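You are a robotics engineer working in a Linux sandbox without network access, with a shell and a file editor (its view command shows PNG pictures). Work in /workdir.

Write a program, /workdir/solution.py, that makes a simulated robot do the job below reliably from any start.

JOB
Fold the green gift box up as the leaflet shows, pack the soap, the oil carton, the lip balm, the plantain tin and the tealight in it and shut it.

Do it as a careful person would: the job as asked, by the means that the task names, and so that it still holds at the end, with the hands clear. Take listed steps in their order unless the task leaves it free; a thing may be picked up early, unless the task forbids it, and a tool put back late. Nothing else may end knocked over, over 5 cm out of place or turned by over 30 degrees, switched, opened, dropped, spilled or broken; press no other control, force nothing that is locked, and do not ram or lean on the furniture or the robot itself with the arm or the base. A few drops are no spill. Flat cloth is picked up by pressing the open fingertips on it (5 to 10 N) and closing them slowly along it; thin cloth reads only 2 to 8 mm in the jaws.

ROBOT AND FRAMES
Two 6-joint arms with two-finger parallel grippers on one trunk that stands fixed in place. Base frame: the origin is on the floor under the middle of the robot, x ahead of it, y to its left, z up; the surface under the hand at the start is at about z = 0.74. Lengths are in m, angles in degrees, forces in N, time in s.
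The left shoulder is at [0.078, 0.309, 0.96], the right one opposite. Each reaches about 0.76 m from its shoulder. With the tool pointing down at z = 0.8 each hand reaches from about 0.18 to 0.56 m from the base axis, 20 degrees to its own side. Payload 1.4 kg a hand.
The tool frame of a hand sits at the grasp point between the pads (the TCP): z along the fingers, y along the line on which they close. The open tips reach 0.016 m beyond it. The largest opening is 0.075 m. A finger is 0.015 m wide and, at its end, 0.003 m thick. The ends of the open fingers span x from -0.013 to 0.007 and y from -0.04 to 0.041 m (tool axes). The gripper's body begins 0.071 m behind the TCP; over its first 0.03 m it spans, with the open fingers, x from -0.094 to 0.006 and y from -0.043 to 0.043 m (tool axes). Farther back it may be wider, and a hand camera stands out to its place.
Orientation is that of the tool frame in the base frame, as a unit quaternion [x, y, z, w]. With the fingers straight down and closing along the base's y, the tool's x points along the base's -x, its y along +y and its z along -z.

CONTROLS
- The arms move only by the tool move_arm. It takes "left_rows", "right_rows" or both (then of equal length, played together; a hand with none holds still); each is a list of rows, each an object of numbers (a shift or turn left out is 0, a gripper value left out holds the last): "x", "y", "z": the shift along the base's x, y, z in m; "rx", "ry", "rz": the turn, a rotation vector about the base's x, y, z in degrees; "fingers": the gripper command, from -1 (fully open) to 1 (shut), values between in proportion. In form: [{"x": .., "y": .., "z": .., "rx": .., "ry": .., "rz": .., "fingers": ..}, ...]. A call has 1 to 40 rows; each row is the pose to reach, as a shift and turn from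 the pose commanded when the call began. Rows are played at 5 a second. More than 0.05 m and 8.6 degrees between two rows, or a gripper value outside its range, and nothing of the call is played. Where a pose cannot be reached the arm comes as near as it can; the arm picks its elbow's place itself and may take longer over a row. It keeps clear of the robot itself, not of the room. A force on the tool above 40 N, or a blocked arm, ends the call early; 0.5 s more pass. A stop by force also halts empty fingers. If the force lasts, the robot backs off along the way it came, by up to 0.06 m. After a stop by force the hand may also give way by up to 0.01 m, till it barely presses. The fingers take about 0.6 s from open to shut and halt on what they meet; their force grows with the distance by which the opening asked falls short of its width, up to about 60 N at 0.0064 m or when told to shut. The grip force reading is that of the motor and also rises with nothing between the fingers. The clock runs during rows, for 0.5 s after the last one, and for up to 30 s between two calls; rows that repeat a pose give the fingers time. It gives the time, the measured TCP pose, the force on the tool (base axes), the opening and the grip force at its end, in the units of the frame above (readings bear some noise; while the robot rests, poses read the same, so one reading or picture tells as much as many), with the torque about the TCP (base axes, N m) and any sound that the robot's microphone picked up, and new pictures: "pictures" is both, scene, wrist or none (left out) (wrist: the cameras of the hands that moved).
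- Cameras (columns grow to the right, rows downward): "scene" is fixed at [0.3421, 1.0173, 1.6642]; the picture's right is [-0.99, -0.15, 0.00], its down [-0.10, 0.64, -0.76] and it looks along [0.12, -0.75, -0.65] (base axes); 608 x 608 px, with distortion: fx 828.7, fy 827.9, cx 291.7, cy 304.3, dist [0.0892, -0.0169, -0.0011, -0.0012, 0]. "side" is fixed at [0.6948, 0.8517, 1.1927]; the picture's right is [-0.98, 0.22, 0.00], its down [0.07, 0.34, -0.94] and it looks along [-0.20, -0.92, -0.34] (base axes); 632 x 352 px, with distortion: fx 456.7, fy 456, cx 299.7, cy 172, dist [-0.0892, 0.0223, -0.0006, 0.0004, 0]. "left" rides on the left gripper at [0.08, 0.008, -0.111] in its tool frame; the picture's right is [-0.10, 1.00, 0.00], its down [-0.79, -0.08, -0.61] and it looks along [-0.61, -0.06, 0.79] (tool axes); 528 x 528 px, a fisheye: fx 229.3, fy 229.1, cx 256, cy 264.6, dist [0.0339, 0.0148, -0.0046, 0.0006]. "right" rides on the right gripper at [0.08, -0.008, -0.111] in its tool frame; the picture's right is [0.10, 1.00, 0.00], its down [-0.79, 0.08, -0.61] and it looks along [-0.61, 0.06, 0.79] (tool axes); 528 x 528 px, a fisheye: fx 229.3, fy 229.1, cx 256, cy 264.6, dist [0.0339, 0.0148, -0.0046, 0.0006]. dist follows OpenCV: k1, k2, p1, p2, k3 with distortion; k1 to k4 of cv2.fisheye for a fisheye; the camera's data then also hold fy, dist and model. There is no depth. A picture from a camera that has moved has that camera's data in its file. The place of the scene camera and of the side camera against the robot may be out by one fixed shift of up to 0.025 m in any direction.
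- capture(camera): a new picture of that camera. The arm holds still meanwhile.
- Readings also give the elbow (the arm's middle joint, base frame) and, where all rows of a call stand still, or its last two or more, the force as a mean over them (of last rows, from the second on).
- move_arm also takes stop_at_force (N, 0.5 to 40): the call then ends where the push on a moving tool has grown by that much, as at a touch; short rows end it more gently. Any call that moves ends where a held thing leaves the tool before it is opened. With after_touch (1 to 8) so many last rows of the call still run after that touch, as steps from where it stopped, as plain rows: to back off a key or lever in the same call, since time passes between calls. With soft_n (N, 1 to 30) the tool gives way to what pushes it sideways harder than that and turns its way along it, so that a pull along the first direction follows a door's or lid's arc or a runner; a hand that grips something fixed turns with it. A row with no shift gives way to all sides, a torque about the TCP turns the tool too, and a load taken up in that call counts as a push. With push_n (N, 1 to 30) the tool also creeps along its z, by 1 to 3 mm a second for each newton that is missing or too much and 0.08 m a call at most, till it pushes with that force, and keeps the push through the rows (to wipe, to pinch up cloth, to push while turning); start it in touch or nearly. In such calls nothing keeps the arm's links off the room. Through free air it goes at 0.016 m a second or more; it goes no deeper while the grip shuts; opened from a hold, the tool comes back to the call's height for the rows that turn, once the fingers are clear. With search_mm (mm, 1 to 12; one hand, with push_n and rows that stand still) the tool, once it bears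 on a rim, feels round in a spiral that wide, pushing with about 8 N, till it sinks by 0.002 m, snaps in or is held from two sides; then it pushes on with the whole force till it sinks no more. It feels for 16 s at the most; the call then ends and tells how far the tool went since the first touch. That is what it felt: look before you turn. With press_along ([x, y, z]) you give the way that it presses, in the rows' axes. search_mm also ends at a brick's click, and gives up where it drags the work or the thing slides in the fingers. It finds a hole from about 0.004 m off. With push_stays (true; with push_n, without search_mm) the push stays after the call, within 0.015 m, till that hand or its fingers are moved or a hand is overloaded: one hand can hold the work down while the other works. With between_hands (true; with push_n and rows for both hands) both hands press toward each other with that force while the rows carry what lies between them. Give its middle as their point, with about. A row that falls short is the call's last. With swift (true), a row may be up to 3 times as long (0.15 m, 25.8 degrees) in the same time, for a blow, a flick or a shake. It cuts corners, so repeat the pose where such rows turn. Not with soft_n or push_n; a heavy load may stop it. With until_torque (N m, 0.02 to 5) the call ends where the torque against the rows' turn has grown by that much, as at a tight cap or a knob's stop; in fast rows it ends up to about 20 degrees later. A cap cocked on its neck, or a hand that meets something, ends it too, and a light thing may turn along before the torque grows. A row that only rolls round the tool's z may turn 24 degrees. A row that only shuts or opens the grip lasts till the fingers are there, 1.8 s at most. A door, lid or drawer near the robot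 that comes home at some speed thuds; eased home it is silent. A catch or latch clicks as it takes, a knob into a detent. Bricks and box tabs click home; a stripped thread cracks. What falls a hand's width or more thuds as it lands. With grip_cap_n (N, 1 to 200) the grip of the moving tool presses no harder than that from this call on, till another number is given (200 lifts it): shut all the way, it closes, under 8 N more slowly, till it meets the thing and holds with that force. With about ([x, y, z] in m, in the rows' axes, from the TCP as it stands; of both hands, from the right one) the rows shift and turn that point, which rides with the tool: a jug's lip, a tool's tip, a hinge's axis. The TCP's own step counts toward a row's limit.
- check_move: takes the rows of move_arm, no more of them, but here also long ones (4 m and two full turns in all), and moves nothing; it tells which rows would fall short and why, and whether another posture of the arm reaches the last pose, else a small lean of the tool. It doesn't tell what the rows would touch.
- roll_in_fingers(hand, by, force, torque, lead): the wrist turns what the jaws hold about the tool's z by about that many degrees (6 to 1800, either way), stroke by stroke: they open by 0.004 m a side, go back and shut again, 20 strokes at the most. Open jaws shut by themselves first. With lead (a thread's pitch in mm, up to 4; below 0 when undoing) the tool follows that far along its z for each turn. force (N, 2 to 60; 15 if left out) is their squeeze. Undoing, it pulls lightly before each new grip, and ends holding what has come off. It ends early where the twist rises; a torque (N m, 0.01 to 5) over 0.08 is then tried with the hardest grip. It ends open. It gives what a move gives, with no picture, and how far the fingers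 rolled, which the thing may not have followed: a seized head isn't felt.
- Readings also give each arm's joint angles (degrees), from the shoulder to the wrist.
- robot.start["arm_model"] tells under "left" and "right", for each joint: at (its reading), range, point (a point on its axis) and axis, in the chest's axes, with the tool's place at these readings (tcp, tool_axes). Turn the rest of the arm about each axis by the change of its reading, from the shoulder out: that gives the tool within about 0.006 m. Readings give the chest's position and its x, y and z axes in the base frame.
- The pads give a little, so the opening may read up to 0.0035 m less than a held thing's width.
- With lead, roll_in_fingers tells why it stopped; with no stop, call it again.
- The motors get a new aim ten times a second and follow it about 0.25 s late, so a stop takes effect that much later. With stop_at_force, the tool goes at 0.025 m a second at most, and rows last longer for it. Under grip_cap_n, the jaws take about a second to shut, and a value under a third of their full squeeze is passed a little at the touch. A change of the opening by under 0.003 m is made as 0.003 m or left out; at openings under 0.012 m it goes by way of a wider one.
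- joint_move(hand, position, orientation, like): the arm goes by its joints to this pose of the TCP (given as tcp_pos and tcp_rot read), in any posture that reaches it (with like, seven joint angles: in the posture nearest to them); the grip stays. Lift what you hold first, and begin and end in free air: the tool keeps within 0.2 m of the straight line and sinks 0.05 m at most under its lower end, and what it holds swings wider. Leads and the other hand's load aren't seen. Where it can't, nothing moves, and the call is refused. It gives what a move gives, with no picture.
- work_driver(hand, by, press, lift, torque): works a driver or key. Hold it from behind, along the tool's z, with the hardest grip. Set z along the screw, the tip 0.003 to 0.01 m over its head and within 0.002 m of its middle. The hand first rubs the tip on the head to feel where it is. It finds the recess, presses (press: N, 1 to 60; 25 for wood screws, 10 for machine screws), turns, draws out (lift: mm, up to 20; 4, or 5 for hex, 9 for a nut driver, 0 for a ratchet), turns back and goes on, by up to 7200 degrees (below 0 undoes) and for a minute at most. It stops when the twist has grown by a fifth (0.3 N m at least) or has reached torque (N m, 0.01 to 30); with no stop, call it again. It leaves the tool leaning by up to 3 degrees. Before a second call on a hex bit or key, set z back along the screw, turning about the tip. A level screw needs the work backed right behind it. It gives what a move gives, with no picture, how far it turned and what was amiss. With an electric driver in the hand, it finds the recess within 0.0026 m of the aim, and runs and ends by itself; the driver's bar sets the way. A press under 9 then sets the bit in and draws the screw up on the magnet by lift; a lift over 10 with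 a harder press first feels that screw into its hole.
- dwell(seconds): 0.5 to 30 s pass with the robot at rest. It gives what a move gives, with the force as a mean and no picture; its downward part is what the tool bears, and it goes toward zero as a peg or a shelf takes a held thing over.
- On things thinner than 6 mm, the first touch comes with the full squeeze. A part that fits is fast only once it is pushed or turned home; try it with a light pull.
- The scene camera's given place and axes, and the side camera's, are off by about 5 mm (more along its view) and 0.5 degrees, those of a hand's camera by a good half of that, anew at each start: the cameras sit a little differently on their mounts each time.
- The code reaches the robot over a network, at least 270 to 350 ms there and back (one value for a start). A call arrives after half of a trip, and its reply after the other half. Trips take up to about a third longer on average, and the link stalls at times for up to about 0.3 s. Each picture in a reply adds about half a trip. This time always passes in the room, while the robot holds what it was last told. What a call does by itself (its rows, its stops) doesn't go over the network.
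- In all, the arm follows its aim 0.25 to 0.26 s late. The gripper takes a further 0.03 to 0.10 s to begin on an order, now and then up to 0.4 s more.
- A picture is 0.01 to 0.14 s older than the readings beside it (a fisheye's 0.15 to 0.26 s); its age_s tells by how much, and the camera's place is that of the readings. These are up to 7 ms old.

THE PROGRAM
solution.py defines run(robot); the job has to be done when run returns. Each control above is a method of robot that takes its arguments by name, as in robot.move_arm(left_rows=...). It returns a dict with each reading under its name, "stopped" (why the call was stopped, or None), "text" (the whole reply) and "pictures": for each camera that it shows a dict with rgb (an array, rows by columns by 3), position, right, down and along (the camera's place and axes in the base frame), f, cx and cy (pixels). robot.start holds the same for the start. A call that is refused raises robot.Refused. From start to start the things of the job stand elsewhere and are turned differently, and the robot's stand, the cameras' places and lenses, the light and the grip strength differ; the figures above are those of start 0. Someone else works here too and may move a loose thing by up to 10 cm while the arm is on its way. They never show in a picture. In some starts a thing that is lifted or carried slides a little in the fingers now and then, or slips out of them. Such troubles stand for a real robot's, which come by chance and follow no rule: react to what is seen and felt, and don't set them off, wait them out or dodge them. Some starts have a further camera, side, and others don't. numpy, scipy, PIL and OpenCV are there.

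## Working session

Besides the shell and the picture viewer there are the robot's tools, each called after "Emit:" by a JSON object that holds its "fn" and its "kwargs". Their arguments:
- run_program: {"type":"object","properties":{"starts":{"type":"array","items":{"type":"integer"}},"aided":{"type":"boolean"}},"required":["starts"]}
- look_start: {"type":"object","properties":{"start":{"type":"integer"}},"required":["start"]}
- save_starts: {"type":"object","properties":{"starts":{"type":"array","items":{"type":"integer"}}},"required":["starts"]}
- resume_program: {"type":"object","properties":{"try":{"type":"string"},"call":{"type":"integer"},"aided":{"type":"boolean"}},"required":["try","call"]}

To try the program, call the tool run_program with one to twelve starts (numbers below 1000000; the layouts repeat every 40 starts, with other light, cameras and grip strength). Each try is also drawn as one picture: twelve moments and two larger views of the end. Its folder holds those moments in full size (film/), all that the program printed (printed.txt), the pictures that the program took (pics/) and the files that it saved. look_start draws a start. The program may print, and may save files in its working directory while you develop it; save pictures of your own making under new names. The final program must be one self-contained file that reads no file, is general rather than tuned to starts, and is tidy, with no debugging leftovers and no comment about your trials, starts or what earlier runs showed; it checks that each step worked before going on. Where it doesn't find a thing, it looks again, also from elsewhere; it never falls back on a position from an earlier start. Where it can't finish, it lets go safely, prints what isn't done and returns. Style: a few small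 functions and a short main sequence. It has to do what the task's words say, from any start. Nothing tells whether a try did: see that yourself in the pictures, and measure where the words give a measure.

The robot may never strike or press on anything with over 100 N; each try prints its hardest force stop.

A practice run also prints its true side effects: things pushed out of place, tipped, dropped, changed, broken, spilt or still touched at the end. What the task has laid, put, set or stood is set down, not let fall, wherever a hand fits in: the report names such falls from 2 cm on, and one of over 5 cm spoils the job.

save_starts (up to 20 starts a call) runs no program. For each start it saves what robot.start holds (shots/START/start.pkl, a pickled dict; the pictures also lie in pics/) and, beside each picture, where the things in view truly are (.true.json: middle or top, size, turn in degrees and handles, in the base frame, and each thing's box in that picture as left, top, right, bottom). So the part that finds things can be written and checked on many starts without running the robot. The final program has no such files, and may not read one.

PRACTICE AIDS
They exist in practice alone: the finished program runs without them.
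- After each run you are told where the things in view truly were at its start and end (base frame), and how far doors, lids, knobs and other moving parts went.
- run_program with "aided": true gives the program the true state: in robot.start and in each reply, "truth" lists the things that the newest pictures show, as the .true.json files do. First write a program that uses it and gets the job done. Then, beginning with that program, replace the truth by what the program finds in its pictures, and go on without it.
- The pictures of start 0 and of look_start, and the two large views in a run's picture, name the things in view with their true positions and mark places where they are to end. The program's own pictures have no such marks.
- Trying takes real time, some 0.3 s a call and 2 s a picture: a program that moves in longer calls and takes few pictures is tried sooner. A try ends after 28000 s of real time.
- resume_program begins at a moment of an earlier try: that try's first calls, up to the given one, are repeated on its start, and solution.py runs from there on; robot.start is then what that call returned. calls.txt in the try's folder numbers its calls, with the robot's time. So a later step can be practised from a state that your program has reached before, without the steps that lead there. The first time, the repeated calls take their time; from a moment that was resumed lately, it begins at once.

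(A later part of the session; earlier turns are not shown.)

Emit:
{"fn": "run_program", "kwargs": {"starts": [40,67,80,107,49,52,57,63,68,70], "aided": true}}

```text
start 40: the program ran to its end; ended at 2072 s after 941 calls; force stops 1, the hardest at 40 N; side effects: none; picture: runs/098_start40/film.png
truly, at the start (base frame, m): green gift box middle [0.472, -0.079, 0.741], turned 162.0 degrees; soap middle [0.446, 0.315, 0.75], turned 31.0 degrees; green gift box inside top [0.471, -0.081, 0.743], turned 162.0 degrees; oil carton middle [0.457, -0.52, 0.751], turned 39.0 degrees; lip balm middle [0.488, -0.429, 0.751], turned 105.0 degrees; plantain tin middle [0.388, 0.185, 0.749], turned -114.0 degrees; tealight middle [0.555, 0.187, 0.748], turned -119.0 degrees; green gift box right lid wing middle [0.305, -0.214, 0.741], turned to 0.0 degrees (shut 90.0, open 0.0); lid middle [0.23, 0.66, 0.974], turned -140.0 degrees; green gift box lid middle [0.416, -0.248, 0.741], turned to -0.0 degrees (shut 90.0, open 0.0); green gift box right back ear middle [0.324, -0.126, 0.741], turned to 0.0 degrees (shut 90.0, open 0.0); lavender oil bottle middle [0.23, 0.66, 0.94], turned -140.0 degrees; green gift box lid flap middle [0.39, -0.325, 0.741], turned to 0.0 degrees (shut 90.0, open 0.0); green gift box back wall middle [0.443, -0.166, 0.741], turned to -0.0 degrees (shut 90.0, open 0.0); green gift box right side middle [0.352, -0.039, 0.741], turned to 0.0 degrees (shut 90.0, open 0.0); lid middle [0.23, 0.73, 0.974], turned 180.0 degrees
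truly, at the end (base frame, m): green gift box middle [0.401, 0.008, 0.741], turned 180.0 degrees; soap middle [0.446, 0.023, 0.753], turned 89.0 degrees; green gift box inside top [0.401, 0.007, 0.743], turned 180.0 degrees; lip balm middle [0.351, -0.025, 0.754], turned 90.0 degrees; plantain tin middle [0.386, 0.028, 0.752], turned -103.0 degrees; tealight middle [0.334, 0.028, 0.751], turned 170.0 degrees; desk fan middle [0.491, 0.725, 1.099], turned -176.0 degrees; green gift box right front ear middle [0.329, 0.072, 0.766], turned to 89.6 degrees (shut 90.0, open 0.0); green gift box wall top middle [0.401, 0.072, 0.79], turned to 92.0 degrees (shut 90.0, open 0.0); green gift box front wall middle [0.401, 0.075, 0.766], turned to 89.4 degrees (shut 90.0, open 0.0); green gift box right back ear middle [0.327, -0.055, 0.766], turned to 89.4 degrees (shut 90.0, open 0.0); green gift box inner wall middle [0.401, 0.068, 0.766], turned to 87.2 degrees (shut 90.0, open 0.0)
truly, parts that move: green gift box right lid wing turns from 90 (shut) to 0 (open) degrees: 0 at the start, 0 to 154.6 on the way, 91.4 at the end; green gift box lid turns from 90 (shut) to 0 (open) degrees: -0 at the start, -0.2 to 95.5 on the way, 94.9 at the end; green gift box right back ear turns from 90 (shut) to 0 (open) degrees: 0 at the start, -10 to 149.3 on the way, 89.4 at the end; green gift box lid flap turns from 90 (shut) to 0 (open) degrees: 0 at the start, 0 to 120.6 on the way, 84.8 at the end; green gift box back wall turns from 90 (shut) to 0 (open) degrees: -0 at the start, -1.2 to 90.5 on the way, 87.6 at the end; green gift box right side turns from 90 (shut) to 0 (open) degrees: 0 at the start, 0 to 139.4 on the way, 89.8 at the end; green gift box left lid wing turns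 from 90 (shut) to 0 (open) degrees: 0 at the start, 0 to 154.4 on the way, 90.3 at the end; green gift box right front ear turns from 90 (shut) to 0 (open) degrees: -0 at the start, -10 to 149.9 on the way, 89.6 at the end
The box is folded, packed and shut.

start 67: the program ran to its end; ended at 1855 s after 837 calls; force stops 0; side effects: none; picture: runs/098_start67/film.png
truly, at the start (base frame, m): green gift box middle [0.434, -0.01, 0.741], turned 176.0 degrees; soap middle [0.407, 0.303, 0.75], turned -100.0 degrees; green gift box inside top [0.434, -0.012, 0.743], turned 176.0 degrees; oil carton middle [0.403, -0.486, 0.751], turned -57.0 degrees; lip balm middle [0.397, -0.396, 0.751], turned -107.0 degrees; plantain tin middle [0.418, 0.216, 0.749], turned 113.0 degrees; tealight middle [0.513, 0.227, 0.748], turned -77.0 degrees; lid middle [0.18, 0.66, 0.974], turned -140.0 degrees; lavender oil bottle middle [0.18, 0.66, 0.94], turned -140.0 degrees; green gift box right lid wing middle [0.307, -0.183, 0.741], turned to 0.0 degrees (shut 90.0, open 0.0); green gift box right back ear middle [0.303, -0.093, 0.741], turned to 0.0 degrees (shut 90.0, open 0.0); eucalyptus oil bottle middle [0.18, 0.73, 0.94], turned 180.0 degrees; green gift box lid middle [0.423, -0.187, 0.741], turned to -0.0 degrees (shut 90.0, open 0.0); green gift box back wall middle [0.428, -0.101, 0.741], turned to -0.0 degrees (shut 90.0, open 0.0); green gift box right side middle [0.308, -0.002, 0.741], turned to 0.0 degrees (shut 90.0, open 0.0); desk fan middle [0.441, 0.725, 1.099], turned -176.0 degrees
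truly, at the end (base frame, m): green gift box middle [0.404, 0.006, 0.741], turned 179.0 degrees; soap middle [0.45, 0.025, 0.753], turned -91.0 degrees; green gift box inside top [0.404, 0.004, 0.743], turned 179.0 degrees; oil carton middle [0.44, -0.028, 0.754], turned -90.0 degrees; lip balm middle [0.361, -0.026, 0.754], turned -91.0 degrees; plantain tin middle [0.394, 0.024, 0.752], turned 116.0 degrees; tealight middle [0.341, 0.026, 0.751], turned -77.0 degrees; green gift box right front ear middle [0.332, 0.07, 0.766], turned to 89.6 degrees (shut 90.0, open 0.0); green gift box wall top middle [0.404, 0.07, 0.79], turned to 94.4 degrees (shut 90.0, open 0.0); green gift box front wall middle [0.404, 0.073, 0.766], turned to 89.4 degrees (shut 90.0, open 0.0); green gift box right back ear middle [0.329, -0.057, 0.766], turned to 89.4 degrees (shut 90.0, open 0.0); green gift box inner wall middle [0.404, 0.066, 0.766], turned to 84.8 degrees (shut 90.0, open 0.0)
truly, parts that move: green gift box right lid wing turns from 90 (shut) to 0 (open) degrees: 0 at the start, 0 to 148.7 on the way, 88.4 at the end; green gift box right back ear turns from 90 (shut) to 0 (open) degrees: 0 at the start, -11.4 to 150 on the way, 89.4 at the end; green gift box lid turns from 90 (shut) to 0 (open) degrees: -0 at the start, -0.1 to 95.5 on the way, 95.4 at the end; green gift box back wall turns from 90 (shut) to 0 (open) degrees: -0 at the start, -0.6 to 90.5 on the way, 87.6 at the end; green gift box right side turns from 90 (shut) to 0 (open) degrees: 0 at the start, 0 to 140 on the way, 89.8 at the end; green gift box lid flap turns from 90 (shut) to 0 (open) degrees: 0 at the start, 0 to 123.2 on the way, 84.2 at the end; desk fan speed dial turns from 0 (shut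) to 120 (open) degrees: 0 at the start, 0 to 0 on the way, 0 at the end; green gift box inner wall turns from 90 (shut) to 0 (open) degrees: -0 at the start, -1.4 to 108.2 on the way, 84.8 at the end
The box is folded, packed and shut.

start 80: the program ran to its end; ended at 1910 s after 880 calls; force stops 0; side effects: none; picture: runs/098_start80/film.png
truly, at the start (base frame, m): green gift box middle [0.472, -0.079, 0.741], turned 162.0 degrees; soap middle [0.446, 0.315, 0.75], turned 31.0 degrees; green gift box inside top [0.471, -0.081, 0.743], turned 162.0 degrees; oil carton middle [0.457, -0.52, 0.751], turned 39.0 degrees; lip balm middle [0.488, -0.429, 0.751], turned 105.0 degrees; plantain tin middle [0.388, 0.185, 0.749], turned -114.0 degrees; tealight middle [0.555, 0.187, 0.748], turned -119.0 degrees; green gift box right front ear middle [0.382, 0.048, 0.741], turned to -0.0 degrees (shut 90.0, open 0.0); green gift box right lid wing middle [0.305, -0.214, 0.741], turned to 0.0 degrees (shut 90.0, open 0.0); green gift box right side middle [0.352, -0.039, 0.741], turned to 0.0 degrees (shut 90.0, open 0.0); green gift box lid middle [0.416, -0.248, 0.741], turned to -0.0 degrees (shut 90.0, open 0.0); green gift box right back ear middle [0.324, -0.126, 0.741], turned to 0.0 degrees (shut 90.0, open 0.0); green gift box lid flap middle [0.39, -0.325, 0.741], turned to 0.0 degrees (shut 90.0, open 0.0); green gift box back wall middle [0.443, -0.166, 0.741], turned to -0.0 degrees (shut 90.0, open 0.0); green gift box wall top middle [0.51, 0.034, 0.741], turned to -0.0 degrees (shut 90.0, open 0.0); green gift box front wall middle [0.501, 0.007, 0.741], turned to -0.0 degrees (shut 90.0, open 0.0)
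truly, at the end (base frame, m): green gift box middle [0.402, 0.01, 0.741], turned 180.0 degrees; soap middle [0.45, 0.026, 0.753], turned 91.0 degrees; green gift box inside top [0.402, 0.009, 0.743], turned 180.0 degrees; oil carton middle [0.438, -0.023, 0.754], turned 90.0 degrees; plantain tin middle [0.386, 0.025, 0.752], turned -121.0 degrees; tealight middle [0.333, 0.029, 0.751], turned 170.0 degrees; lid middle [0.23, 0.66, 0.974], turned -140.0 degrees; lavender oil bottle middle [0.23, 0.66, 0.94], turned -140.0 degrees; lid middle [0.23, 0.73, 0.974], turned 180.0 degrees; eucalyptus oil bottle middle [0.23, 0.73, 0.94], turned 180.0 degrees; desk fan middle [0.491, 0.725, 1.099], turned -176.0 degrees; green gift box right front ear middle [0.33, 0.074, 0.766], turned to 89.6 degrees (shut 90.0, open 0.0); green gift box wall top middle [0.402, 0.074, 0.79], turned to 94.4 degrees (shut 90.0, open 0.0); green gift box front wall middle [0.402, 0.077, 0.766], turned to 89.4 degrees (shut 90.0, open 0.0); green gift box inner wall middle [0.402, 0.07, 0.766], turned to 84.7 degrees (shut 90.0, open 0.0); green gift box lid flap middle [0.402, 0.066, 0.764], turned to 84.2 degrees (shut 90.0, open 0.0)
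truly, parts that move: green gift box right front ear turns from 90 (shut) to 0 (open) degrees: -0 at the start, -10.9 to 149.7 on the way, 89.6 at the end; green gift box right lid wing turns from 90 (shut) to 0 (open) degrees: 0 at the start, 0 to 159.5 on the way, 94.6 at the end; green gift box right side turns from 90 (shut) to 0 (open) degrees: 0 at the start, 0 to 139.8 on the way, 89.8 at the end; green gift box lid turns from 90 (shut) to 0 (open) degrees: -0 at the start, -0.1 to 95.4 on the way, 95.4 at the end; green gift box right back ear turns from 90 (shut) to 0 (open) degrees: 0 at the start, -10.9 to 149.2 on the way, 89.4 at the end; green gift box lid flap turns from 90 (shut) to 0 (open) degrees: 0 at the start, 0 to 122.4 on the way, 84.2 at the end; green gift box back wall turns from 90 (shut) to 0 (open) degrees: -0 at the start, -2.1 to 90.5 on the way, 87.6 at the end; green gift box wall top turns from 90 (shut) to 0 (open) degrees: -0 at the start, -0.6 to 130.7 on the way, 94.4 at the end
The box is folded, packed and shut.

start 107: the program ran to its end; ended at 1944 s after 901 calls; force stops 0; side effects: none; picture: runs/098_start107/film.png
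truly, at the start (base frame, m): green gift box middle [0.434, -0.01, 0.741], turned 176.0 degrees; soap middle [0.407, 0.303, 0.75], turned -100.0 degrees; green gift box inside top [0.434, -0.012, 0.743], turned 176.0 degrees; oil carton middle [0.403, -0.486, 0.751], turned -57.0 degrees; lip balm middle [0.397, -0.396, 0.751], turned -107.0 degrees; plantain tin middle [0.418, 0.216, 0.749], turned 113.0 degrees; tealight middle [0.513, 0.227, 0.748], turned -77.0 degrees; green gift box right lid wing middle [0.307, -0.183, 0.741], turned to 0.0 degrees (shut 90.0, open 0.0); lavender oil bottle middle [0.18, 0.66, 0.94], turned -140.0 degrees; green gift box lid middle [0.423, -0.187, 0.741], turned to -0.0 degrees (shut 90.0, open 0.0); green gift box right back ear middle [0.303, -0.093, 0.741], turned to 0.0 degrees (shut 90.0, open 0.0); green gift box back wall middle [0.428, -0.101, 0.741], turned to -0.0 degrees (shut 90.0, open 0.0); green gift box lid flap middle [0.417, -0.269, 0.741], turned to 0.0 degrees (shut 90.0, open 0.0); desk fan middle [0.441, 0.725, 1.099], turned -176.0 degrees; green gift box right side middle [0.308, -0.002, 0.741], turned to 0.0 degrees (shut 90.0, open 0.0); green gift box left lid wing middle [0.537, -0.198, 0.741], turned to 0.0 degrees (shut 90.0, open 0.0)
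truly, at the end (base frame, m): green gift box middle [0.401, 0.005, 0.741], turned -179.0 degrees; soap middle [0.448, 0.024, 0.753], turned -90.0 degrees; green gift box inside top [0.401, 0.003, 0.743], turned -179.0 degrees; oil carton middle [0.443, -0.027, 0.754], turned -90.0 degrees; lip balm middle [0.352, -0.031, 0.754], turned -89.0 degrees; plantain tin middle [0.387, 0.022, 0.752], turned 116.0 degrees; tealight middle [0.338, 0.023, 0.751], turned -68.0 degrees; desk fan middle [0.441, 0.725, 1.099], turned -176.0 degrees; green gift box right front ear middle [0.328, 0.067, 0.766], turned to 89.6 degrees (shut 90.0, open 0.0); green gift box wall top middle [0.4, 0.068, 0.791], turned to 88.4 degrees (shut 90.0, open 0.0); green gift box right back ear middle [0.327, -0.059, 0.766], turned to 89.4 degrees (shut 90.0, open 0.0); green gift box front wall middle [0.4, 0.072, 0.766], turned to 89.4 degrees (shut 90.0, open 0.0); green gift box inner wall middle [0.4, 0.065, 0.767], turned to 90.8 degrees (shut 90.0, open 0.0)
truly, parts that move: green gift box right lid wing turns from 90 (shut) to 0 (open) degrees: 0 at the start, 0 to 153.4 on the way, 90.7 at the end; green gift box lid turns from 90 (shut) to 0 (open) degrees: -0 at the start, -0.1 to 95.4 on the way, 95.4 at the end; green gift box right back ear turns from 90 (shut) to 0 (open) degrees: 0 at the start, -13.1 to 149.4 on the way, 89.4 at the end; green gift box back wall turns from 90 (shut) to 0 (open) degrees: -0 at the start, -0.9 to 90.5 on the way, 87.7 at the end; green gift box lid flap turns from 90 (shut) to 0 (open) degrees: 0 at the start, 0 to 118.8 on the way, 84.3 at the end; green gift box right side turns from 90 (shut) to 0 (open) degrees: 0 at the start, 0 to 140.8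 on the way, 89.8 at the end; green gift box left lid wing turns from 90 (shut) to 0 (open) degrees: 0 at the start, 0 to 153.6 on the way, 91.5 at the end; green gift box left back ear turns from 90 (shut) to 0 (open) degrees: 0 at the start, -23.2 to 148.9 on the way, 89.4 at the end
The box is folded, packed and shut.

start 49: the program ran to its end; ended at 999 s after 473 calls; force stops 1, the hardest at 40 N; side effects: none; picture: runs/098_start49/film.png
truly, at the start (base frame, m): green gift box middle [0.495, 0.099, 0.741], turned 179.0 degrees; soap middle [0.488, 0.404, 0.75], turned -78.0 degrees; green gift box inside top [0.495, 0.097, 0.743], turned 179.0 degrees; oil carton middle [0.49, -0.421, 0.751], turned -178.0 degrees; lip balm middle [0.514, -0.318, 0.751], turned -112.0 degrees; plantain tin middle [0.484, 0.324, 0.749], turned 115.0 degrees; tealight middle [0.589, 0.324, 0.748], turned -91.0 degrees; lid middle [0.28, 0.76, 0.974], turned -140.0 degrees; lavender oil bottle middle [0.28, 0.76, 0.94], turned -140.0 degrees; lid middle [0.28, 0.83, 0.974], turned 180.0 degrees; eucalyptus oil bottle middle [0.28, 0.83, 0.94], turned 180.0 degrees; green gift box right front ear middle [0.371, 0.194, 0.741], turned to -0.0 degrees (shut 90.0, open 0.0); green gift box lid flap middle [0.49, -0.16, 0.741], turned to 0.0 degrees (shut 90.0, open 0.0); green gift box inner wall middle [0.498, 0.246, 0.741], turned to -0.0 degrees (shut 90.0, open 0.0); green gift box right lid wing middle [0.376, -0.079, 0.741], turned to 0.0 degrees (shut 90.0, open 0.0); green gift box wall top middle [0.497, 0.218, 0.741], turned to -0.0 degrees (shut 90.0, open 0.0)
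truly, at the end (base frame, m): green gift box middle [0.414, 0.028, 0.741], turned 177.0 degrees; soap middle [0.488, 0.404, 0.75], turned -78.0 degrees; green gift box inside top [0.414, 0.026, 0.743], turned 177.0 degrees; oil carton middle [0.49, -0.421, 0.751], turned -178.0 degrees; lip balm middle [0.502, -0.332, 0.751], turned -89.0 degrees; plantain tin middle [0.484, 0.324, 0.749], turned 115.0 degrees; tealight middle [0.589, 0.324, 0.748], turned -91.0 degrees; lid middle [0.28, 0.76, 0.974], turned -140.0 degrees; lavender oil bottle middle [0.28, 0.76, 0.94], turned -140.0 degrees; green gift box lid flap middle [0.399, -0.231, 0.742], turned to 0.1 degrees (shut 90.0, open 0.0); green gift box right lid wing middle [0.288, -0.145, 0.742], turned to 0.0 degrees (shut 90.0, open 0.0); lid middle [0.28, 0.83, 0.974], turned 180.0 degrees; eucalyptus oil bottle middle [0.28, 0.83, 0.94], turned 180.0 degrees; green gift box lid middle [0.403, -0.149, 0.741], turned to -0.0 degrees (shut 90.0, open 0.0); green gift box right front ear middle [0.345, 0.095, 0.767], turned to 89.6 degrees (shut 90.0, open 0.0); green gift box wall top middle [0.417, 0.091, 0.792], turned to 69.9 degrees (shut 90.0, open 0.0)
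truly, parts that move: green gift box right front ear turns from 90 (shut) to 0 (open) degrees: -0 at the start, -11.8 to 150 on the way, 89.6 at the end; green gift box lid flap turns from 90 (shut) to 0 (open) degrees: 0 at the start, 0 to 0.2 on the way, 0.1 at the end; green gift box inner wall turns from 90 (shut) to 0 (open) degrees: -0 at the start, -4.4 to 118.5 on the way, 107.9 at the end; green gift box right lid wing turns from 90 (shut) to 0 (open) degrees: 0 at the start, 0 to 0.1 on the way, 0 at the end; green gift box wall top turns from 90 (shut) to 0 (open) degrees: -0 at the start, -0.6 to 135.7 on the way, 69.9 at the end; green gift box front wall turns from 90 (shut) to 0 (open) degrees: -0 at the start, -0.6 to 92.5 on the way, 89.7 at the end; green gift box right side turns from 90 (shut) to 0 (open) degrees: 0 at the start, 0 to 140.2 on the way, 88.3 at the end; green gift box lid turns from 90 (shut) to 0 (open) degrees: -0 at the start, -0.2 to 0.8 on the way, -0 at the end
Stopped because the front wall is not locked. Not done: locking the front wall, folding the lid, packing, shutting.

start 52: the program ran to its end; ended at 1730 s after 839 calls; force stops 2, the hardest at 40 N; side effects: none; picture: runs/098_start52/film.png
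truly, at the start (base frame, m): green gift box middle [0.411, -0.019, 0.741], turned -175.0 degrees; soap middle [0.411, 0.362, 0.75], turned -136.0 degrees; green gift box inside top [0.411, -0.02, 0.743], turned -175.0 degrees; oil carton middle [0.389, -0.405, 0.751], turned 132.0 degrees; lip balm middle [0.407, -0.324, 0.751], turned -74.0 degrees; plantain tin middle [0.387, 0.243, 0.749], turned 162.0 degrees; tealight middle [0.517, 0.263, 0.748], turned -98.0 degrees; green gift box right lid wing middle [0.313, -0.208, 0.741], turned to 0.0 degrees (shut 90.0, open 0.0); green gift box right back ear middle [0.294, -0.12, 0.741], turned to 0.0 degrees (shut 90.0, open 0.0); green gift box lid middle [0.427, -0.195, 0.741], turned to -0.0 degrees (shut 90.0, open 0.0); green gift box back wall middle [0.419, -0.11, 0.741], turned to -0.0 degrees (shut 90.0, open 0.0); green gift box lid flap middle [0.435, -0.276, 0.741], turned to 0.0 degrees (shut 90.0, open 0.0); green gift box right side middle [0.286, -0.03, 0.741], turned to 0.0 degrees (shut 90.0, open 0.0); green gift box right front ear middle [0.277, 0.062, 0.741], turned to -0.0 degrees (shut 90.0, open 0.0); green gift box left lid wing middle [0.542, -0.188, 0.741], turned to 0.0 degrees (shut 90.0, open 0.0); green gift box inner wall middle [0.398, 0.127, 0.741], turned to -0.0 degrees (shut 90.0, open 0.0)
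truly, at the end (base frame, m): green gift box middle [0.401, 0.008, 0.741], turned -180.0 degrees; soap middle [0.445, 0.025, 0.753], turned -90.0 degrees; green gift box inside top [0.401, 0.007, 0.743], turned -180.0 degrees; oil carton middle [0.441, -0.023, 0.754], turned 90.0 degrees; lip balm middle [0.361, -0.024, 0.754], turned -91.0 degrees; plantain tin middle [0.384, 0.025, 0.752], turned 155.0 degrees; tealight middle [0.334, 0.025, 0.751], turned -106.0 degrees; green gift box right front ear middle [0.328, 0.072, 0.766], turned to 89.6 degrees (shut 90.0, open 0.0); green gift box wall top middle [0.401, 0.072, 0.79], turned to 93.5 degrees (shut 90.0, open 0.0); green gift box front wall middle [0.401, 0.075, 0.766], turned to 89.4 degrees (shut 90.0, open 0.0); green gift box right back ear middle [0.327, -0.055, 0.766], turned to 89.4 degrees (shut 90.0, open 0.0); green gift box inner wall middle [0.401, 0.068, 0.766], turned to 85.6 degrees (shut 90.0, open 0.0)
truly, parts that move: green gift box right lid wing turns from 90 (shut) to 0 (open) degrees: 0 at the start, 0 to 149.2 on the way, 88.6 at the end; green gift box right back ear turns from 90 (shut) to 0 (open) degrees: 0 at the start, -9 to 149.3 on the way, 89.4 at the end; green gift box lid turns from 90 (shut) to 0 (open) degrees: -0 at the start, -0.1 to 95.4 on the way, 95.1 at the end; green gift box back wall turns from 90 (shut) to 0 (open) degrees: -0 at the start, -0.8 to 90.5 on the way, 87.6 at the end; green gift box lid flap turns from 90 (shut) to 0 (open) degrees: 0 at the start, -0.2 to 123.9 on the way, 84.6 at the end; green gift box right side turns from 90 (shut) to 0 (open) degrees: 0 at the start, 0 to 138.9 on the way, 89.8 at the end; green gift box right front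 ear turns from 90 (shut) to 0 (open) degrees: -0 at the start, -9.1 to 149.5 on the way, 89.6 at the end; green gift box left lid wing turns from 90 (shut) to 0 (open) degrees: 0 at the start, 0 to 155.1 on the way, 92 at the end
The box is folded, packed and shut.

start 57: the program ran to its end; ended at 4227 s after 1945 calls; force stops 5, the hardest at 40 N; side effects: none; picture: runs/098_start57/film.png
truly, at the start (base frame, m): green gift box middle [0.38, -0.008, 0.741], turned -177.0 degrees; soap middle [0.382, 0.375, 0.75], turned -3.0 degrees; green gift box inside top [0.38, -0.01, 0.743], turned -177.0 degrees; oil carton middle [0.304, -0.481, 0.751], turned -119.0 degrees; lip balm middle [0.398, -0.369, 0.751], turned 54.0 degrees; plantain tin middle [0.309, 0.232, 0.749], turned 159.0 degrees; tealight middle [0.422, 0.267, 0.748], turned -64.0 degrees; green gift box wall top middle [0.373, 0.111, 0.741], turned to -0.0 degrees (shut 90.0, open 0.0); green gift box inner wall middle [0.372, 0.138, 0.741], turned to -0.0 degrees (shut 90.0, open 0.0); green gift box front wall middle [0.375, 0.083, 0.741], turned to -0.0 degrees (shut 90.0, open 0.0); green gift box right front ear middle [0.249, 0.077, 0.741], turned to -0.0 degrees (shut 90.0, open 0.0); green gift box right side middle [0.254, -0.015, 0.741], turned to 0.0 degrees (shut 90.0, open 0.0); green gift box right back ear middle [0.26, -0.106, 0.741], turned to 0.0 degrees (shut 90.0, open 0.0); green gift box right lid wing middle [0.275, -0.195, 0.741], turned to 0.0 degrees (shut 90.0, open 0.0); green gift box back wall middle [0.385, -0.099, 0.741], turned to -0.0 degrees (shut 90.0, open 0.0); green gift box left front ear middle [0.501, 0.091, 0.741], turned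 to -0.0 degrees (shut 90.0, open 0.0)
truly, at the end (base frame, m): green gift box middle [0.401, 0.008, 0.741], turned -179.0 degrees; soap middle [0.447, 0.028, 0.753], turned -89.0 degrees; green gift box inside top [0.401, 0.006, 0.743], turned -179.0 degrees; oil carton middle [0.44, -0.025, 0.754], turned -90.0 degrees; lip balm middle [0.357, -0.027, 0.754], turned 91.0 degrees; plantain tin middle [0.383, 0.026, 0.752], turned 155.0 degrees; tealight middle [0.339, 0.024, 0.751], turned -62.0 degrees; green gift box right front ear middle [0.328, 0.07, 0.766], turned to 89.6 degrees (shut 90.0, open 0.0); green gift box wall top middle [0.4, 0.071, 0.791], turned to 90.2 degrees (shut 90.0, open 0.0); green gift box front wall middle [0.4, 0.075, 0.766], turned to 89.4 degrees (shut 90.0, open 0.0); green gift box right back ear middle [0.328, -0.056, 0.766], turned to 89.4 degrees (shut 90.0, open 0.0); green gift box inner wall middle [0.4, 0.068, 0.766], turned to 89.0 degrees (shut 90.0, open 0.0); green gift box lid flap middle [0.4, 0.063, 0.764], turned to 84.2 degrees (shut 90.0, open 0.0)
truly, parts that move: green gift box wall top turns from 90 (shut) to 0 (open) degrees: -0 at the start, -0.2 to 129.9 on the way, 90.2 at the end; green gift box inner wall turns from 90 (shut) to 0 (open) degrees: -0 at the start, -2 to 109.1 on the way, 89 at the end; green gift box front wall turns from 90 (shut) to 0 (open) degrees: -0 at the start, -1.8 to 91.6 on the way, 89.4 at the end; green gift box right front ear turns from 90 (shut) to 0 (open) degrees: -0 at the start, -8.2 to 149.4 on the way, 89.6 at the end; green gift box right side turns from 90 (shut) to 0 (open) degrees: 0 at the start, 0 to 138.6 on the way, 89.8 at the end; green gift box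 right back ear turns from 90 (shut) to 0 (open) degrees: 0 at the start, -8.1 to 150.2 on the way, 89.4 at the end; green gift box right lid wing turns from 90 (shut) to 0 (open) degrees: 0 at the start, 0 to 148.1 on the way, 88.1 at the end; green gift box back wall turns from 90 (shut) to 0 (open) degrees: -0 at the start, -0.9 to 90.5 on the way, 87.6 at the end
The box is folded, packed and shut.

start 63: the program ran to its end; ended at 2388 s after 1116 calls; force stops 1, the hardest at 40 N; side effects: none; picture: runs/098_start63/film.png
truly, at the start (base frame, m): green gift box middle [0.318, 0.046, 0.741], turned -158.0 degrees; soap middle [0.326, 0.35, 0.75], turned -95.0 degrees; green gift box inside top [0.319, 0.044, 0.743], turned -158.0 degrees; oil carton middle [0.308, -0.407, 0.751], turned -61.0 degrees; lip balm middle [0.296, -0.325, 0.751], turned 49.0 degrees; plantain tin middle [0.243, 0.257, 0.749], turned -135.0 degrees; tealight middle [0.402, 0.271, 0.748], turned -81.0 degrees; green gift box front wall middle [0.284, 0.13, 0.741], turned to -0.0 degrees (shut 90.0, open 0.0); green gift box wall top middle [0.274, 0.156, 0.741], turned to -0.0 degrees (shut 90.0, open 0.0); green gift box inner wall middle [0.264, 0.182, 0.741], turned to -0.0 degrees (shut 90.0, open 0.0); green gift box right back ear middle [0.234, -0.085, 0.741], turned to 0.0 degrees (shut 90.0, open 0.0); green gift box left front ear middle [0.401, 0.178, 0.741], turned to -0.0 degrees (shut 90.0, open 0.0); green gift box back wall middle [0.352, -0.039, 0.741], turned to -0.0 degrees (shut 90.0, open 0.0); green gift box right lid wing middle [0.277, -0.164, 0.741], turned to 0.0 degrees (shut 90.0, open 0.0); green gift box right side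 middle [0.201, -0.001, 0.741], turned to 0.0 degrees (shut 90.0, open 0.0); green gift box left side middle [0.435, 0.092, 0.741], turned to 0.0 degrees (shut 90.0, open 0.0)
truly, at the end (base frame, m): green gift box middle [0.402, 0.005, 0.741], turned -180.0 degrees; soap middle [0.448, 0.022, 0.753], turned -89.0 degrees; green gift box inside top [0.402, 0.003, 0.743], turned -180.0 degrees; oil carton middle [0.441, -0.029, 0.754], turned -90.0 degrees; lip balm middle [0.356, -0.028, 0.754], turned 90.0 degrees; plantain tin middle [0.384, 0.025, 0.752], turned -173.0 degrees; tealight middle [0.337, 0.022, 0.751], turned -72.0 degrees; green gift box right front ear middle [0.329, 0.068, 0.766], turned to 89.6 degrees (shut 90.0, open 0.0); green gift box wall top middle [0.402, 0.068, 0.79], turned to 91.8 degrees (shut 90.0, open 0.0); green gift box front wall middle [0.402, 0.072, 0.766], turned to 89.4 degrees (shut 90.0, open 0.0); green gift box right back ear middle [0.328, -0.059, 0.766], turned to 89.4 degrees (shut 90.0, open 0.0); green gift box inner wall middle [0.402, 0.064, 0.766], turned to 87.4 degrees (shut 90.0, open 0.0)
truly, parts that move: green gift box front wall turns from 90 (shut) to 0 (open) degrees: -0 at the start, -1.5 to 91.5 on the way, 89.4 at the end; green gift box wall top turns from 90 (shut) to 0 (open) degrees: -0 at the start, -0.5 to 129.4 on the way, 91.8 at the end; green gift box inner wall turns from 90 (shut) to 0 (open) degrees: -0 at the start, -4.1 to 103.2 on the way, 87.4 at the end; green gift box right back ear turns from 90 (shut) to 0 (open) degrees: 0 at the start, -4.3 to 148.8 on the way, 89.4 at the end; green gift box left front ear turns from 90 (shut) to 0 (open) degrees: -0 at the start,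 -37.8 to 149.6 on the way, 89.6 at the end; green gift box back wall turns from 90 (shut) to 0 (open) degrees: -0 at the start, -0.8 to 90.5 on the way, 87.6 at the end; green gift box right lid wing turns from 90 (shut) to 0 (open) degrees: 0 at the start, 0 to 151.4 on the way, 90 at the end; green gift box right side turns from 90 (shut) to 0 (open) degrees: 0 at the start, 0 to 136.6 on the way, 89.8 at the end
The box is folded, packed and shut.

start 68: the program ran to its end; ended at 1813 s after 840 calls; force stops 2, the hardest at 40 N; side effects: none; picture: runs/098_start68/film.png
truly, at the start (base frame, m): green gift box middle [0.413, -0.029, 0.741], turned 174.0 degrees; soap middle [0.339, 0.358, 0.75], turned 12.0 degrees; green gift box inside top [0.413, -0.031, 0.743], turned 174.0 degrees; oil carton middle [0.376, -0.43, 0.751], turned -76.0 degrees; lip balm middle [0.392, -0.36, 0.751], turned -109.0 degrees; plantain tin middle [0.314, 0.284, 0.749], turned 90.0 degrees; tealight middle [0.443, 0.277, 0.748], turned -121.0 degrees; green gift box lid middle [0.395, -0.205, 0.741], turned to -0.0 degrees (shut 90.0, open 0.0); green gift box right lid wing middle [0.28, -0.196, 0.741], turned to 0.0 degrees (shut 90.0, open 0.0); green gift box back wall middle [0.404, -0.12, 0.741], turned to -0.0 degrees (shut 90.0, open 0.0); green gift box right back ear middle [0.279, -0.106, 0.741], turned to 0.0 degrees (shut 90.0, open 0.0); green gift box lid flap middle [0.387, -0.286, 0.741], turned to 0.0 degrees (shut 90.0, open 0.0); green gift box right front ear middle [0.297, 0.076, 0.741], turned to -0.0 degrees (shut 90.0, open 0.0); green gift box left lid wing middle [0.509, -0.22, 0.741], turned to 0.0 degrees (shut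 90.0, open 0.0); green gift box inner wall middle [0.428, 0.117, 0.741], turned to -0.0 degrees (shut 90.0, open 0.0); green gift box wall top middle [0.425, 0.09, 0.741], turned to -0.0 degrees (shut 90.0, open 0.0)
truly, at the end (base frame, m): green gift box middle [0.401, 0.002, 0.741], turned 180.0 degrees; soap middle [0.446, 0.021, 0.753], turned 89.0 degrees; green gift box inside top [0.401, 0.0, 0.743], turned 180.0 degrees; oil carton middle [0.441, -0.034, 0.754], turned -91.0 degrees; lip balm middle [0.358, -0.028, 0.754], turned -91.0 degrees; plantain tin middle [0.382, 0.019, 0.752], turned 82.0 degrees; tealight middle [0.337, 0.019, 0.751], turned -117.0 degrees; green gift box right front ear middle [0.329, 0.065, 0.766], turned to 89.6 degrees (shut 90.0, open 0.0); green gift box wall top middle [0.402, 0.065, 0.79], turned to 94.6 degrees (shut 90.0, open 0.0); green gift box right back ear middle [0.327, -0.061, 0.766], turned to 89.4 degrees (shut 90.0, open 0.0); green gift box front wall middle [0.402, 0.068, 0.766], turned to 89.4 degrees (shut 90.0, open 0.0); green gift box back wall middle [0.401, -0.066, 0.766], turned to 87.6 degrees (shut 90.0, open 0.0)
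truly, parts that move: green gift box lid turns from 90 (shut) to 0 (open) degrees: -0 at the start, -0.1 to 95.5 on the way, 95.4 at the end; green gift box right lid wing turns from 90 (shut) to 0 (open) degrees: 0 at the start, 0 to 159.8 on the way, 94.4 at the end; green gift box back wall turns from 90 (shut) to 0 (open) degrees: -0 at the start, -0.6 to 90.5 on the way, 87.6 at the end; green gift box right back ear turns from 90 (shut) to 0 (open) degrees: 0 at the start, -12.6 to 149.2 on the way, 89.4 at the end; green gift box lid flap turns from 90 (shut) to 0 (open) degrees: 0 at the start, 0 to 122.3 on the way, 84.2 at the end; green gift box right front ear turns from 90 (shut) to 0 (open) degrees: -0 at the start, -12.6 to 149.6 on the way, 89.6 at the end; green gift box left lid wing turns from 90 (shut) to 0 (open) degrees: 0 at the start, 0 to 152.3 on the way, 89.1 at the end; green gift box inner wall turns from 90 (shut) to 0 (open) degrees: -0 at the start, -4.2 to 109.3 on the way, 84.5 at the end
The box is folded, packed and shut.

start 70: the program ran to its end; ended at 1979 s after 933 calls; force stops 2, the hardest at 40 N; side effects: none; picture: runs/098_start70/film.png
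truly, at the start (base frame, m): green gift box middle [0.381, 0.021, 0.741], turned 174.0 degrees; soap middle [0.387, 0.396, 0.75], turned -95.0 degrees; green gift box inside top [0.381, 0.019, 0.743], turned 174.0 degrees; oil carton middle [0.372, -0.371, 0.751], turned -89.0 degrees; lip balm middle [0.363, -0.308, 0.751], turned -113.0 degrees; plantain tin middle [0.368, 0.312, 0.749], turned 64.0 degrees; tealight middle [0.44, 0.316, 0.748], turned -73.0 degrees; green gift box inner wall middle [0.395, 0.167, 0.741], turned to -0.0 degrees (shut 90.0, open 0.0); green gift box wall top middle [0.392, 0.139, 0.741], turned to -0.0 degrees (shut 90.0, open 0.0); green gift box right back ear middle [0.247, -0.057, 0.741], turned to 0.0 degrees (shut 90.0, open 0.0); green gift box right front ear middle [0.264, 0.125, 0.741], turned to -0.0 degrees (shut 90.0, open 0.0); green gift box front wall middle [0.39, 0.112, 0.741], turned to -0.0 degrees (shut 90.0, open 0.0); green gift box right lid wing middle [0.249, -0.147, 0.741], turned to 0.0 degrees (shut 90.0, open 0.0); green gift box right side middle [0.255, 0.033, 0.741], turned to 0.0 degrees (shut 90.0, open 0.0); green gift box back wall middle [0.372, -0.07, 0.741], turned to -0.0 degrees (shut 90.0, open 0.0); green gift box lid middle [0.364, -0.156, 0.741], turned to -0.0 degrees (shut 90.0, open 0.0)
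truly, at the end (base frame, m): green gift box middle [0.405, 0.005, 0.741], turned -180.0 degrees; soap middle [0.452, 0.023, 0.753], turned -89.0 degrees; green gift box inside top [0.405, 0.003, 0.743], turned -180.0 degrees; oil carton middle [0.443, -0.028, 0.754], turned -90.0 degrees; lip balm middle [0.363, -0.029, 0.754], turned -90.0 degrees; plantain tin middle [0.39, 0.023, 0.752], turned 70.0 degrees; tealight middle [0.338, 0.022, 0.751], turned -69.0 degrees; green gift box right front ear middle [0.332, 0.068, 0.766], turned to 89.6 degrees (shut 90.0, open 0.0); green gift box wall top middle [0.405, 0.068, 0.79], turned to 90.6 degrees (shut 90.0, open 0.0); green gift box front wall middle [0.405, 0.071, 0.766], turned to 89.4 degrees (shut 90.0, open 0.0); green gift box right back ear middle [0.331, -0.059, 0.766], turned to 89.4 degrees (shut 90.0, open 0.0); green gift box inner wall middle [0.405, 0.064, 0.766], turned to 88.6 degrees (shut 90.0, open 0.0)
truly, parts that move: green gift box inner wall turns from 90 (shut) to 0 (open) degrees: -0 at the start, -1.1 to 109.7 on the way, 88.6 at the end; green gift box wall top turns from 90 (shut) to 0 (open) degrees: -0 at the start, -0.7 to 117 on the way, 90.6 at the end; green gift box right back ear turns from 90 (shut) to 0 (open) degrees: 0 at the start, -12.1 to 149.3 on the way, 89.4 at the end; green gift box right front ear turns from 90 (shut) to 0 (open) degrees: -0 at the start, -11.8 to 149.7 on the way, 89.6 at the end; green gift box front wall turns from 90 (shut) to 0 (open) degrees: -0 at the start, -0.5 to 91.6 on the way, 89.4 at the end; green gift box right lid wing turns from 90 (shut) to 0 (open) degrees: 0 at the start, 0 to 146.2 on the way, 87.9 at the end; green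 gift box right side turns from 90 (shut) to 0 (open) degrees: 0 at the start, 0 to 140.2 on the way, 89.8 at the end; green gift box back wall turns from 90 (shut) to 0 (open) degrees: -0 at the start, -1.1 to 90.5 on the way, 87.6 at the end
The box is folded, packed and shut.
```

```bash
cd /workdir; grep -E '^K top|^S.*(crease top|raise_wall)' runs/098_start49/log.txt | cut -c1-150 | tail -8; awk '/^S.*raise_wall/{p=1} p' runs/098_start49/log.txt | grep -vE 'travel|park' | cut -c1-175 | head -120
```

```text
K top l lean55 sway10 -0->11 true 13 -1
K top r lean46 sway20 10->23 true 25 -1
K top r lean55 sway10 24->73 true 72 1
S 304 t672 crease top box(381 -2 -1) nfe=82 top=72 ns=82 fbe=81 nbe=82 fs=83 ffe=82
S 324 t723 raise_wall front box(384 1 -2) nfe=82 top=56 front=33 ns=81 fbe=81 nbe=82 fs=81 ffe=82
S 324 t723 raise_wall front box(384 1 -2) nfe=82 top=56 front=33 ns=81 fbe=81 nbe=82 fs=81 ffe=82
P 17 (-1, [0, -1, 0], (0, -30))
L 328 approach<pin r 321 d[0.8 0.4 0.3] err [-0.2 -0.2  1.2  2.7  1.9 -1.7]    
m 329 t734 move<pin r (-4 -30 0) e(4 -1 2) w0 g41  box(391 6 -2) 
L 333 approach<lock_front l 187 d[ 0.1 -1.6  0.2] err [-0.2  0.1  0.3  0.   1.   3.8]    
m 334 t743 move<lock_front l (-5 93 47) e(5 -1 2) w75 g0  
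m 335 t744 settle<lock_front l (2 92 47) e(-2 1 1) w75 g0  
m 336 t746 move<guide l (-4 73 52) e(4 -2 4) w75 g0  front=38 
m 337 t747 move<guide l (-3 65 59) e(5 -0 3) w75 g0  front=56 
m 338 t748 move<guide l (-3 61 61) e(7 -2 5) w75 g0  front=63 
m 339 t750 move<guide l (-3 54 64) e(8 -0 5) w75 g0  nfe=87 front=76 ffe=86 
m 340 t751 move<guide l (-3 50 65) e(9 0 6) w75 g0  nfe=90 front=84 ffe=92 
m 341 t752 move<guide l (-2 48 66) e(10 -1 7) w75 g0  nfe=94 front=87 ffe=95 
m 342 t753 move<guide l (5 51 66) e(4 0 -0) w55 g2  nfe=104 front=92 ffe=103 
m 343 t755 move<guide l (4 47 61) e(2 2 -4) w55 g1  
m 344 t757 move<guide l (4 45 54) e(0 2 -6) w50 g1  box(393 6 -3) nfe=107 inner=5 top=64 ffe=107 
m 345 t758 move<guide l (4 46 54) e(-1 1 -14) w46 g0  inner=12 
m 346 t760 move<guide l (4 47 52) e(-3 0 -22) w46 g0  inner=24 top=59 
m 347 t761 move<guide l (4 46 49) e(-5 2 -32) w43 g11  inner=34 top=55 ns=83 
m 348 t762 move<guide l (4 47 48) e(-7 3 -41) w40 g14  inner=47 top=48 
m 349 t764 move<guide l (4 48 47) e(-7 5 -45) w37 g23  nfe=104 inner=64 top=38 ffe=104 
m 350 t765 move<guide l (4 51 46) e(-7 6 -47) w32 g24  nfe=102 inner=79 top=28 ffe=102 
m 351 t766 move<guide l (4 55 46) e(-7 5 -50) w26 g25  nfe=99 inner=92 top=20 ffe=99 
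m 352 t768 move<lock_front l (5 63 40) e(-5 -5 -26) w13 g53  nfe=91 inner=110 top=48 front=90 ns=86 ffe=91 
m 353 t771 move<lock_front l (5 65 38) e(-5 -2 -24) w8 g41  inner=118 top=61 
m 354 t773 move<lock_front l (1 62 14) e(-1 1 -0) w30 g1  inner=87 top=72 
m 355 t775 move<lock_front l (2 48 95) e(-2 -4 2) w74 g0  nfe=86 inner=61 top=52 front=53 ffe=84 
L 358 lock_front<run_step l 151 d[ 0.5 -4.4 -0.4] err [ 0.1 -0.2  0.7  0.5  0.7  3.7]  BAD front:42/53 top:84/52 inner:32/61 nfe:81/86 fs:88/81  
m 360 t785 move<rise r (-4 -28 69) e(-4 -3 -6) w0 g41  nfe=84 
P 17 (-1, [0, -1, 0], (0, -30))
L 365 approach<pin r 326 d[ 0.7 -0.2 -0.6] err [-0.2 -0.3  1.2  2.7  2.4 -1.7]  BAD front:45/53 top:83/52 inner:32/61 fs:89/85  
m 366 t802 move<pin r (-5 -31 -1) e(5 1 4) w0 g38  box(397 10 -4) 
L 370 approach<lock_front l 147 d[-0.1 -0.1  0.4] err [-0.   0.5  0.2 -0.2  0.8  3.8]  BAD front:46/53 top:82/52 inner:32/61 fs:90/85  
m 371 t810 move<lock_front l (-6 87 53) e(6 0 3) w74 g0  
m 372 t812 settle<lock_front l (2 88 53) e(-2 -1 2) w74 g0  
m 373 t813 move<guide l (-4 65 60) e(4 1 0) w74 g1  front=58 
m 374 t815 move<guide l (-3 58 64) e(6 3 0) w74 g1  nfe=86 top=49 front=70 ffe=87 
m 375 t816 move<guide l (-3 52 66) e(7 5 -0) w74 g1  front=80 
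m 376 t817 move<guide l (1 48 70) e(4 6 -3) w74 g0  nfe=90 front=88 ffe=90 
m 377 t818 move<guide l (-0 47 67) e(5 5 -2) w74 g1  
m 378 t820 move<guide l (-1 52 61) e(6 5 -3) w55 g1  nfe=94 front=90 ffe=94 
m 379 t821 move<guide l (-2 47 55) e(7 6 -3) w55 g2  
m 380 t823 move<guide l (-1 44 49) e(8 7 -3) w52 g2  
m 381 t825 move<guide l (-2 45 42) e(8 7 -1) w47 g1  
m 382 t826 move<guide l (-1 47 31) e(9 6 5) w47 g1  box(399 11 -4) nfe=89 inner=67 top=52 front=86 ffe=89 
m 383 t827 move<guide l (-1 50 27) e(9 3 7) w39 g0  inner=77 
m 384 t829 move<guide l (-3 50 24) e(11 3 8) w37 g1  inner=79 top=57 
m 385 t830 move<guide l (-3 53 22) e(13 3 7) w30 g2  nfe=92 inner=83 top=62 front=90 ffe=92 
m 386 t832 move<guide l (-3 56 22) e(14 2 3) w26 g2  inner=87  STOP stopped in row 2 (left hand): the held thing 
m 387 t834 after_stop<move r (-6 -33 -1) e(3 -1 4) w0 g37  top=66 
m 388 t836 move<guide l (-3 55 21) e(14 2 4) w26 g2  
m 389 t838 move<guide l (-2 60 19) e(15 -0 1) w20 g2  inner=93 top=70  STOP stopped in row 2 (left hand): the held thing 
m 390 t840 after_stop<move r (-6 -32 -1) e(3 -2 4) w0 g37  nfe=90 ffe=90 
m 391 t842 move<guide l (-2 60 18) e(14 0 3) w20 g2  top=73 
m 392 t844 move<lock_front l (-1 64 18) e(1 -6 -4) w8 g40  inner=111 top=69 
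m 393 t847 move<lock_front l (-1 65 17) e(1 -2 -3) w9 g40  inner=108 top=72 ns=88 
m 394 t849 move<lock_front l (-5 64 8) e(5 -2 6) w30 g0  top=70 
m 395 t851 move<lock_front l (2 47 95) e(-2 -4 3) w74 g0  
L 399 lock_front<run_step l 207 d[-0.3 -0.2 -0. ] err [0.4 0.3 0.3 0.1 0.9 4. ]  BAD front:82/90 top:86/70 inner:12/108 nfe:83/90 fs:90/85 ffe:84/90  
m 401 t862 move<rise r (-4 -31 65) e(-1 -4 -3) w0 g38  box(397 13 -4) 
P 17 (-1, [0, -1, 0], (0, -30))
L 407 approach<pin r 354 d[ 0.2 -2.  -0.3] err [-0.4 -1.5  2.2  2.8  1.4 -1.6]  BAD front:85/90 top:85/70 inner:11/108 nfe:83/90 ffe:84/90  
m 408 t880 move<pin r (-3 -24 4) e(3 -6 -1) w0 g36  box(406 20 -5) 
L 412 approach<lock_front l 230 d[ 0.4 -2.  -0.1] err [0.2 0.1 0.1 0.1 1.1 4.1]  BAD top:85/70 inner:11/108 nfe:85/90 ffe:84/90  
m 413 t889 move<lock_front l (-2 66 65) e(2 -1 2) w74 g0  
m 414 t890 settle<lock_front l (5 67 67) e(-5 -1 1) w74 g0  
m 415 t891 move<guide l (-6 45 68) e(6 2 -1) w74 g1  inner=66 top=58 
m 416 t893 move<guide l (-2 51 61) e(5 2 -2) w55 g1  
m 417 t895 move<guide l (-1 47 56) e(5 3 -2) w53 g2  
m 418 t896 move<guide l (-1 45 50) e(5 3 -3) w50 g2  box(407 20 -6) 
m 419 t898 move<guide l (-1 44 43) e(6 4 -2) w48 g2  
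m 420 t899 move<guide l (-3 47 29) e(8 2 7) w44 g1  front=86 ns=86 
m 421 t901 move<guide l (-3 49 27) e(9 1 8) w41 g1  inner=72 
m 422 t902 move<guide l (-2 50 25) e(10 1 7) w37 g1  inner=78 top=60 
m 423 t903 move<guide l (-3 51 23) e(11 2 5) w32 g1  nfe=92 inner=80 top=63 front=90 ffe=92 
m 424 t905 move<guide l (-2 55 22) e(12 1 2) w25 g3  inner=87 top=67 
m 425 t907 move<guide l (-2 60 15) e(13 -1 4) w21 g2  nfe=90 inner=90 top=76 ns=88 ffe=90  STOP stopped in row 2 (left hand): the held thing 
m 426 t909 after_stop<move r (-11 -31 4) e(2 -8 -1) w0 g36  
m 427 t911 move<guide l (-2 59 14) e(13 -0 5) w21 g2  
m 428 t913 move<lock_front l (-1 63 15) e(1 -5 -1) w8 g42  inner=110 top=70 
m 429 t916 move<lock_front l (-2 66 14) e(2 -3 0) w8 g43  box(409 22 -5) 
m 430 t917 move<lock_front l (-2 63 10) e(2 -0 4) w30 g0  
m 431 t920 move<lock_front l (1 47 95) e(-2 -3 3) w74 g0  
L 435 lock_front<run_step l 215 d[-0.9 -0.7  0.6] err [0.2 0.4 0.3 0.  1.  3.7]  BAD front:79/90 top:87/70 inner:12/109 nfe:85/90 ffe:83/90  
m 437 t930 move<rise r (-12 -36 64) e(1 -5 -1) w0 g36  box(404 19 -4) nbe=80 
P 18 (-1, [20, -1, 0], (0, -30))
L 443 approach<pin r 346 d[ 0.2 -1.4 -0.4] err [-0.2 -1.4  2.3  2.7  1.2 -1.4]  BAD front:82/90 top:86/70 inner:12/108 nfe:85/90 ffe:84/90  
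m 444 t948 move<pin r (-2 -29 4) e(2 -2 -1) w0 g40  box(411 27 -5) 
L 448 approach<lock_front l 187 d[-0.7 -1.   0.7] err [0.2 0.1 0.1 0.1 1.1 4.2]  BAD front:83/90 top:86/70 inner:11/108 nfe:85/90 ffe:85/90  
m 449 t957 move<lock_front l (17 68 64) e(3 -1 3) w74 g0  box(412 28 -4) 
m 450 t958 settle<lock_front l (19 68 65) e(1 -0 2) w74 g0  
m 451 t959 move<guide l (14 45 68) e(7 5 -1) w74 g2  
m 452 t960 move<guide l (16 45 69) e(8 4 -2) w74 g2  
m 453 t962 move<guide l (20 51 60) e(5 5 -2) w55 g1  box(413 27 -5) inner=66 top=58 
m 454 t964 move<guide l (20 46 56) e(6 6 -3) w55 g2  
m 455 t965 move<guide l (20 43 50) e(6 8 -4) w52 g1  
m 456 t967 move<guide l (20 44 42) e(6 8 -1) w47 g1  
m 457 t969 move<guide l (19 47 30) e(7 6 6) w44 g1  front=86 ns=86 
m 458 t970 move<guide l (19 48 24) e(8 5 10) w41 g1  inner=73 top=60 
m 459 t971 move<guide l (18 50 23) e(9 6 10) w36 g1  inner=79 
m 460 t972 move<guide l (19 52 22) e(9 6 8) w32 g2  inner=82 top=63 front=88 
m 461 t973 move<guide l (19 53 22) e(10 7 5) w27 g1  inner=85 top=66 
m 462 t975 move<guide l (19 59 17) e(10 5 5) w21 g2  inner=88 top=75 ns=88 
m 463 t977 move<lock_front l (19 63 17) e(1 -5 -3) w8 g43  inner=110 top=70 
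m 464 t980 move<lock_front l (19 66 16) e(1 -3 -2) w9 g43  box(416 29 -4) front=90 
m 465 t981 move<lock_front l (15 65 10) e(5 -2 4) w30 g0  
m 466 t983 move<lock_front l (21 49 94) e(-1 -5 4) w74 g0  
L 469 lock_front<run_step l 233 d[-0.8 -0.7  0.8] err [0.1 0.3 0.4 0.  0.9 3.9]  BAD front:80/90 top:86/70 inner:12/108 nfe:85/90 ffe:84/90  
m 471 t993 move<rise r (-4 -38 70) e(-7 -3 -8) w0 g40  box(414 28 -3) 
B 472 dir/main.py", line 960, in run_step|    raise Failed(complaint.format(*what))|main.Failed: the front wall is not locked|
L 473 back_off - 185 d[-0.7 -2.4 -0.2] err   BAD front:80/90 top:86/70 inner:12/108 nfe:85/90 ffe:84/90  
wall 1056
```

```bash
cd /workdir && for s in 40 67 80 107 49 52 57 63 68 70; do f=runs/098_start$s/log.txt; echo "$s K:$(grep '^K' $f | awk '{n=$2; if(n=="near"||n=="far") n=n $3; c[n]++} END{for(k in c) printf "%s=%d ",k,c[k]}') B=$(grep -c '^B' $f) lock=$(grep -c '^L.*lock_front' $f) lower=$(grep '^L.*lower_lid' $f | grep -o 'T[0-9]*/[0-9]*' | tr '\n' ' ') $(tail -1 $f)"; done
```

```text
40 K:farside=5 nearwing=7 farwing=7 nearside=5 top=7 flap=6  B=0 lock=2 lower=T156/156 T154/154  wall 2006
67 K:farside=4 nearwing=5 farwing=3 nearside=6 top=5 flap=5  B=0 lock=2 lower=T151/151  wall 1856
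80 K:farside=5 nearwing=4 farwing=6 nearside=5 top=5 flap=5  B=0 lock=2 lower=T155/155 T153/152  wall 1866
107 K:farside=4 nearwing=6 farwing=4 nearside=6 top=4 flap=6  B=0 lock=4 lower=T153/152  wall 1949
49 K:farside=3 nearside=5 top=3  B=1 lock=8 lower= wall 1056
52 K:farside=4 nearwing=4 farwing=3 nearside=7 top=4 flap=5  B=1 lock=2 lower=T153/152  wall 1749
57 K:farside=5 nearwing=7 farwing=4 nearside=5 top=95 flap=6  B=1 lock=2 lower=T151/150  wall 3763
63 K:farside=6 nearwing=5 farwing=4 nearside=3 top=24 flap=9  B=0 lock=2 lower=T155/153 T155/153 T152/150  wall 2302
68 K:farside=4 nearwing=5 farwing=6 nearside=5 top=5 flap=4  B=0 lock=2 lower=T153/152  wall 1786
70 K:farside=4 nearwing=8 farwing=7 nearside=7 top=4 flap=6  B=0 lock=2 lower=T156/156 T152/151  wall 1954
```

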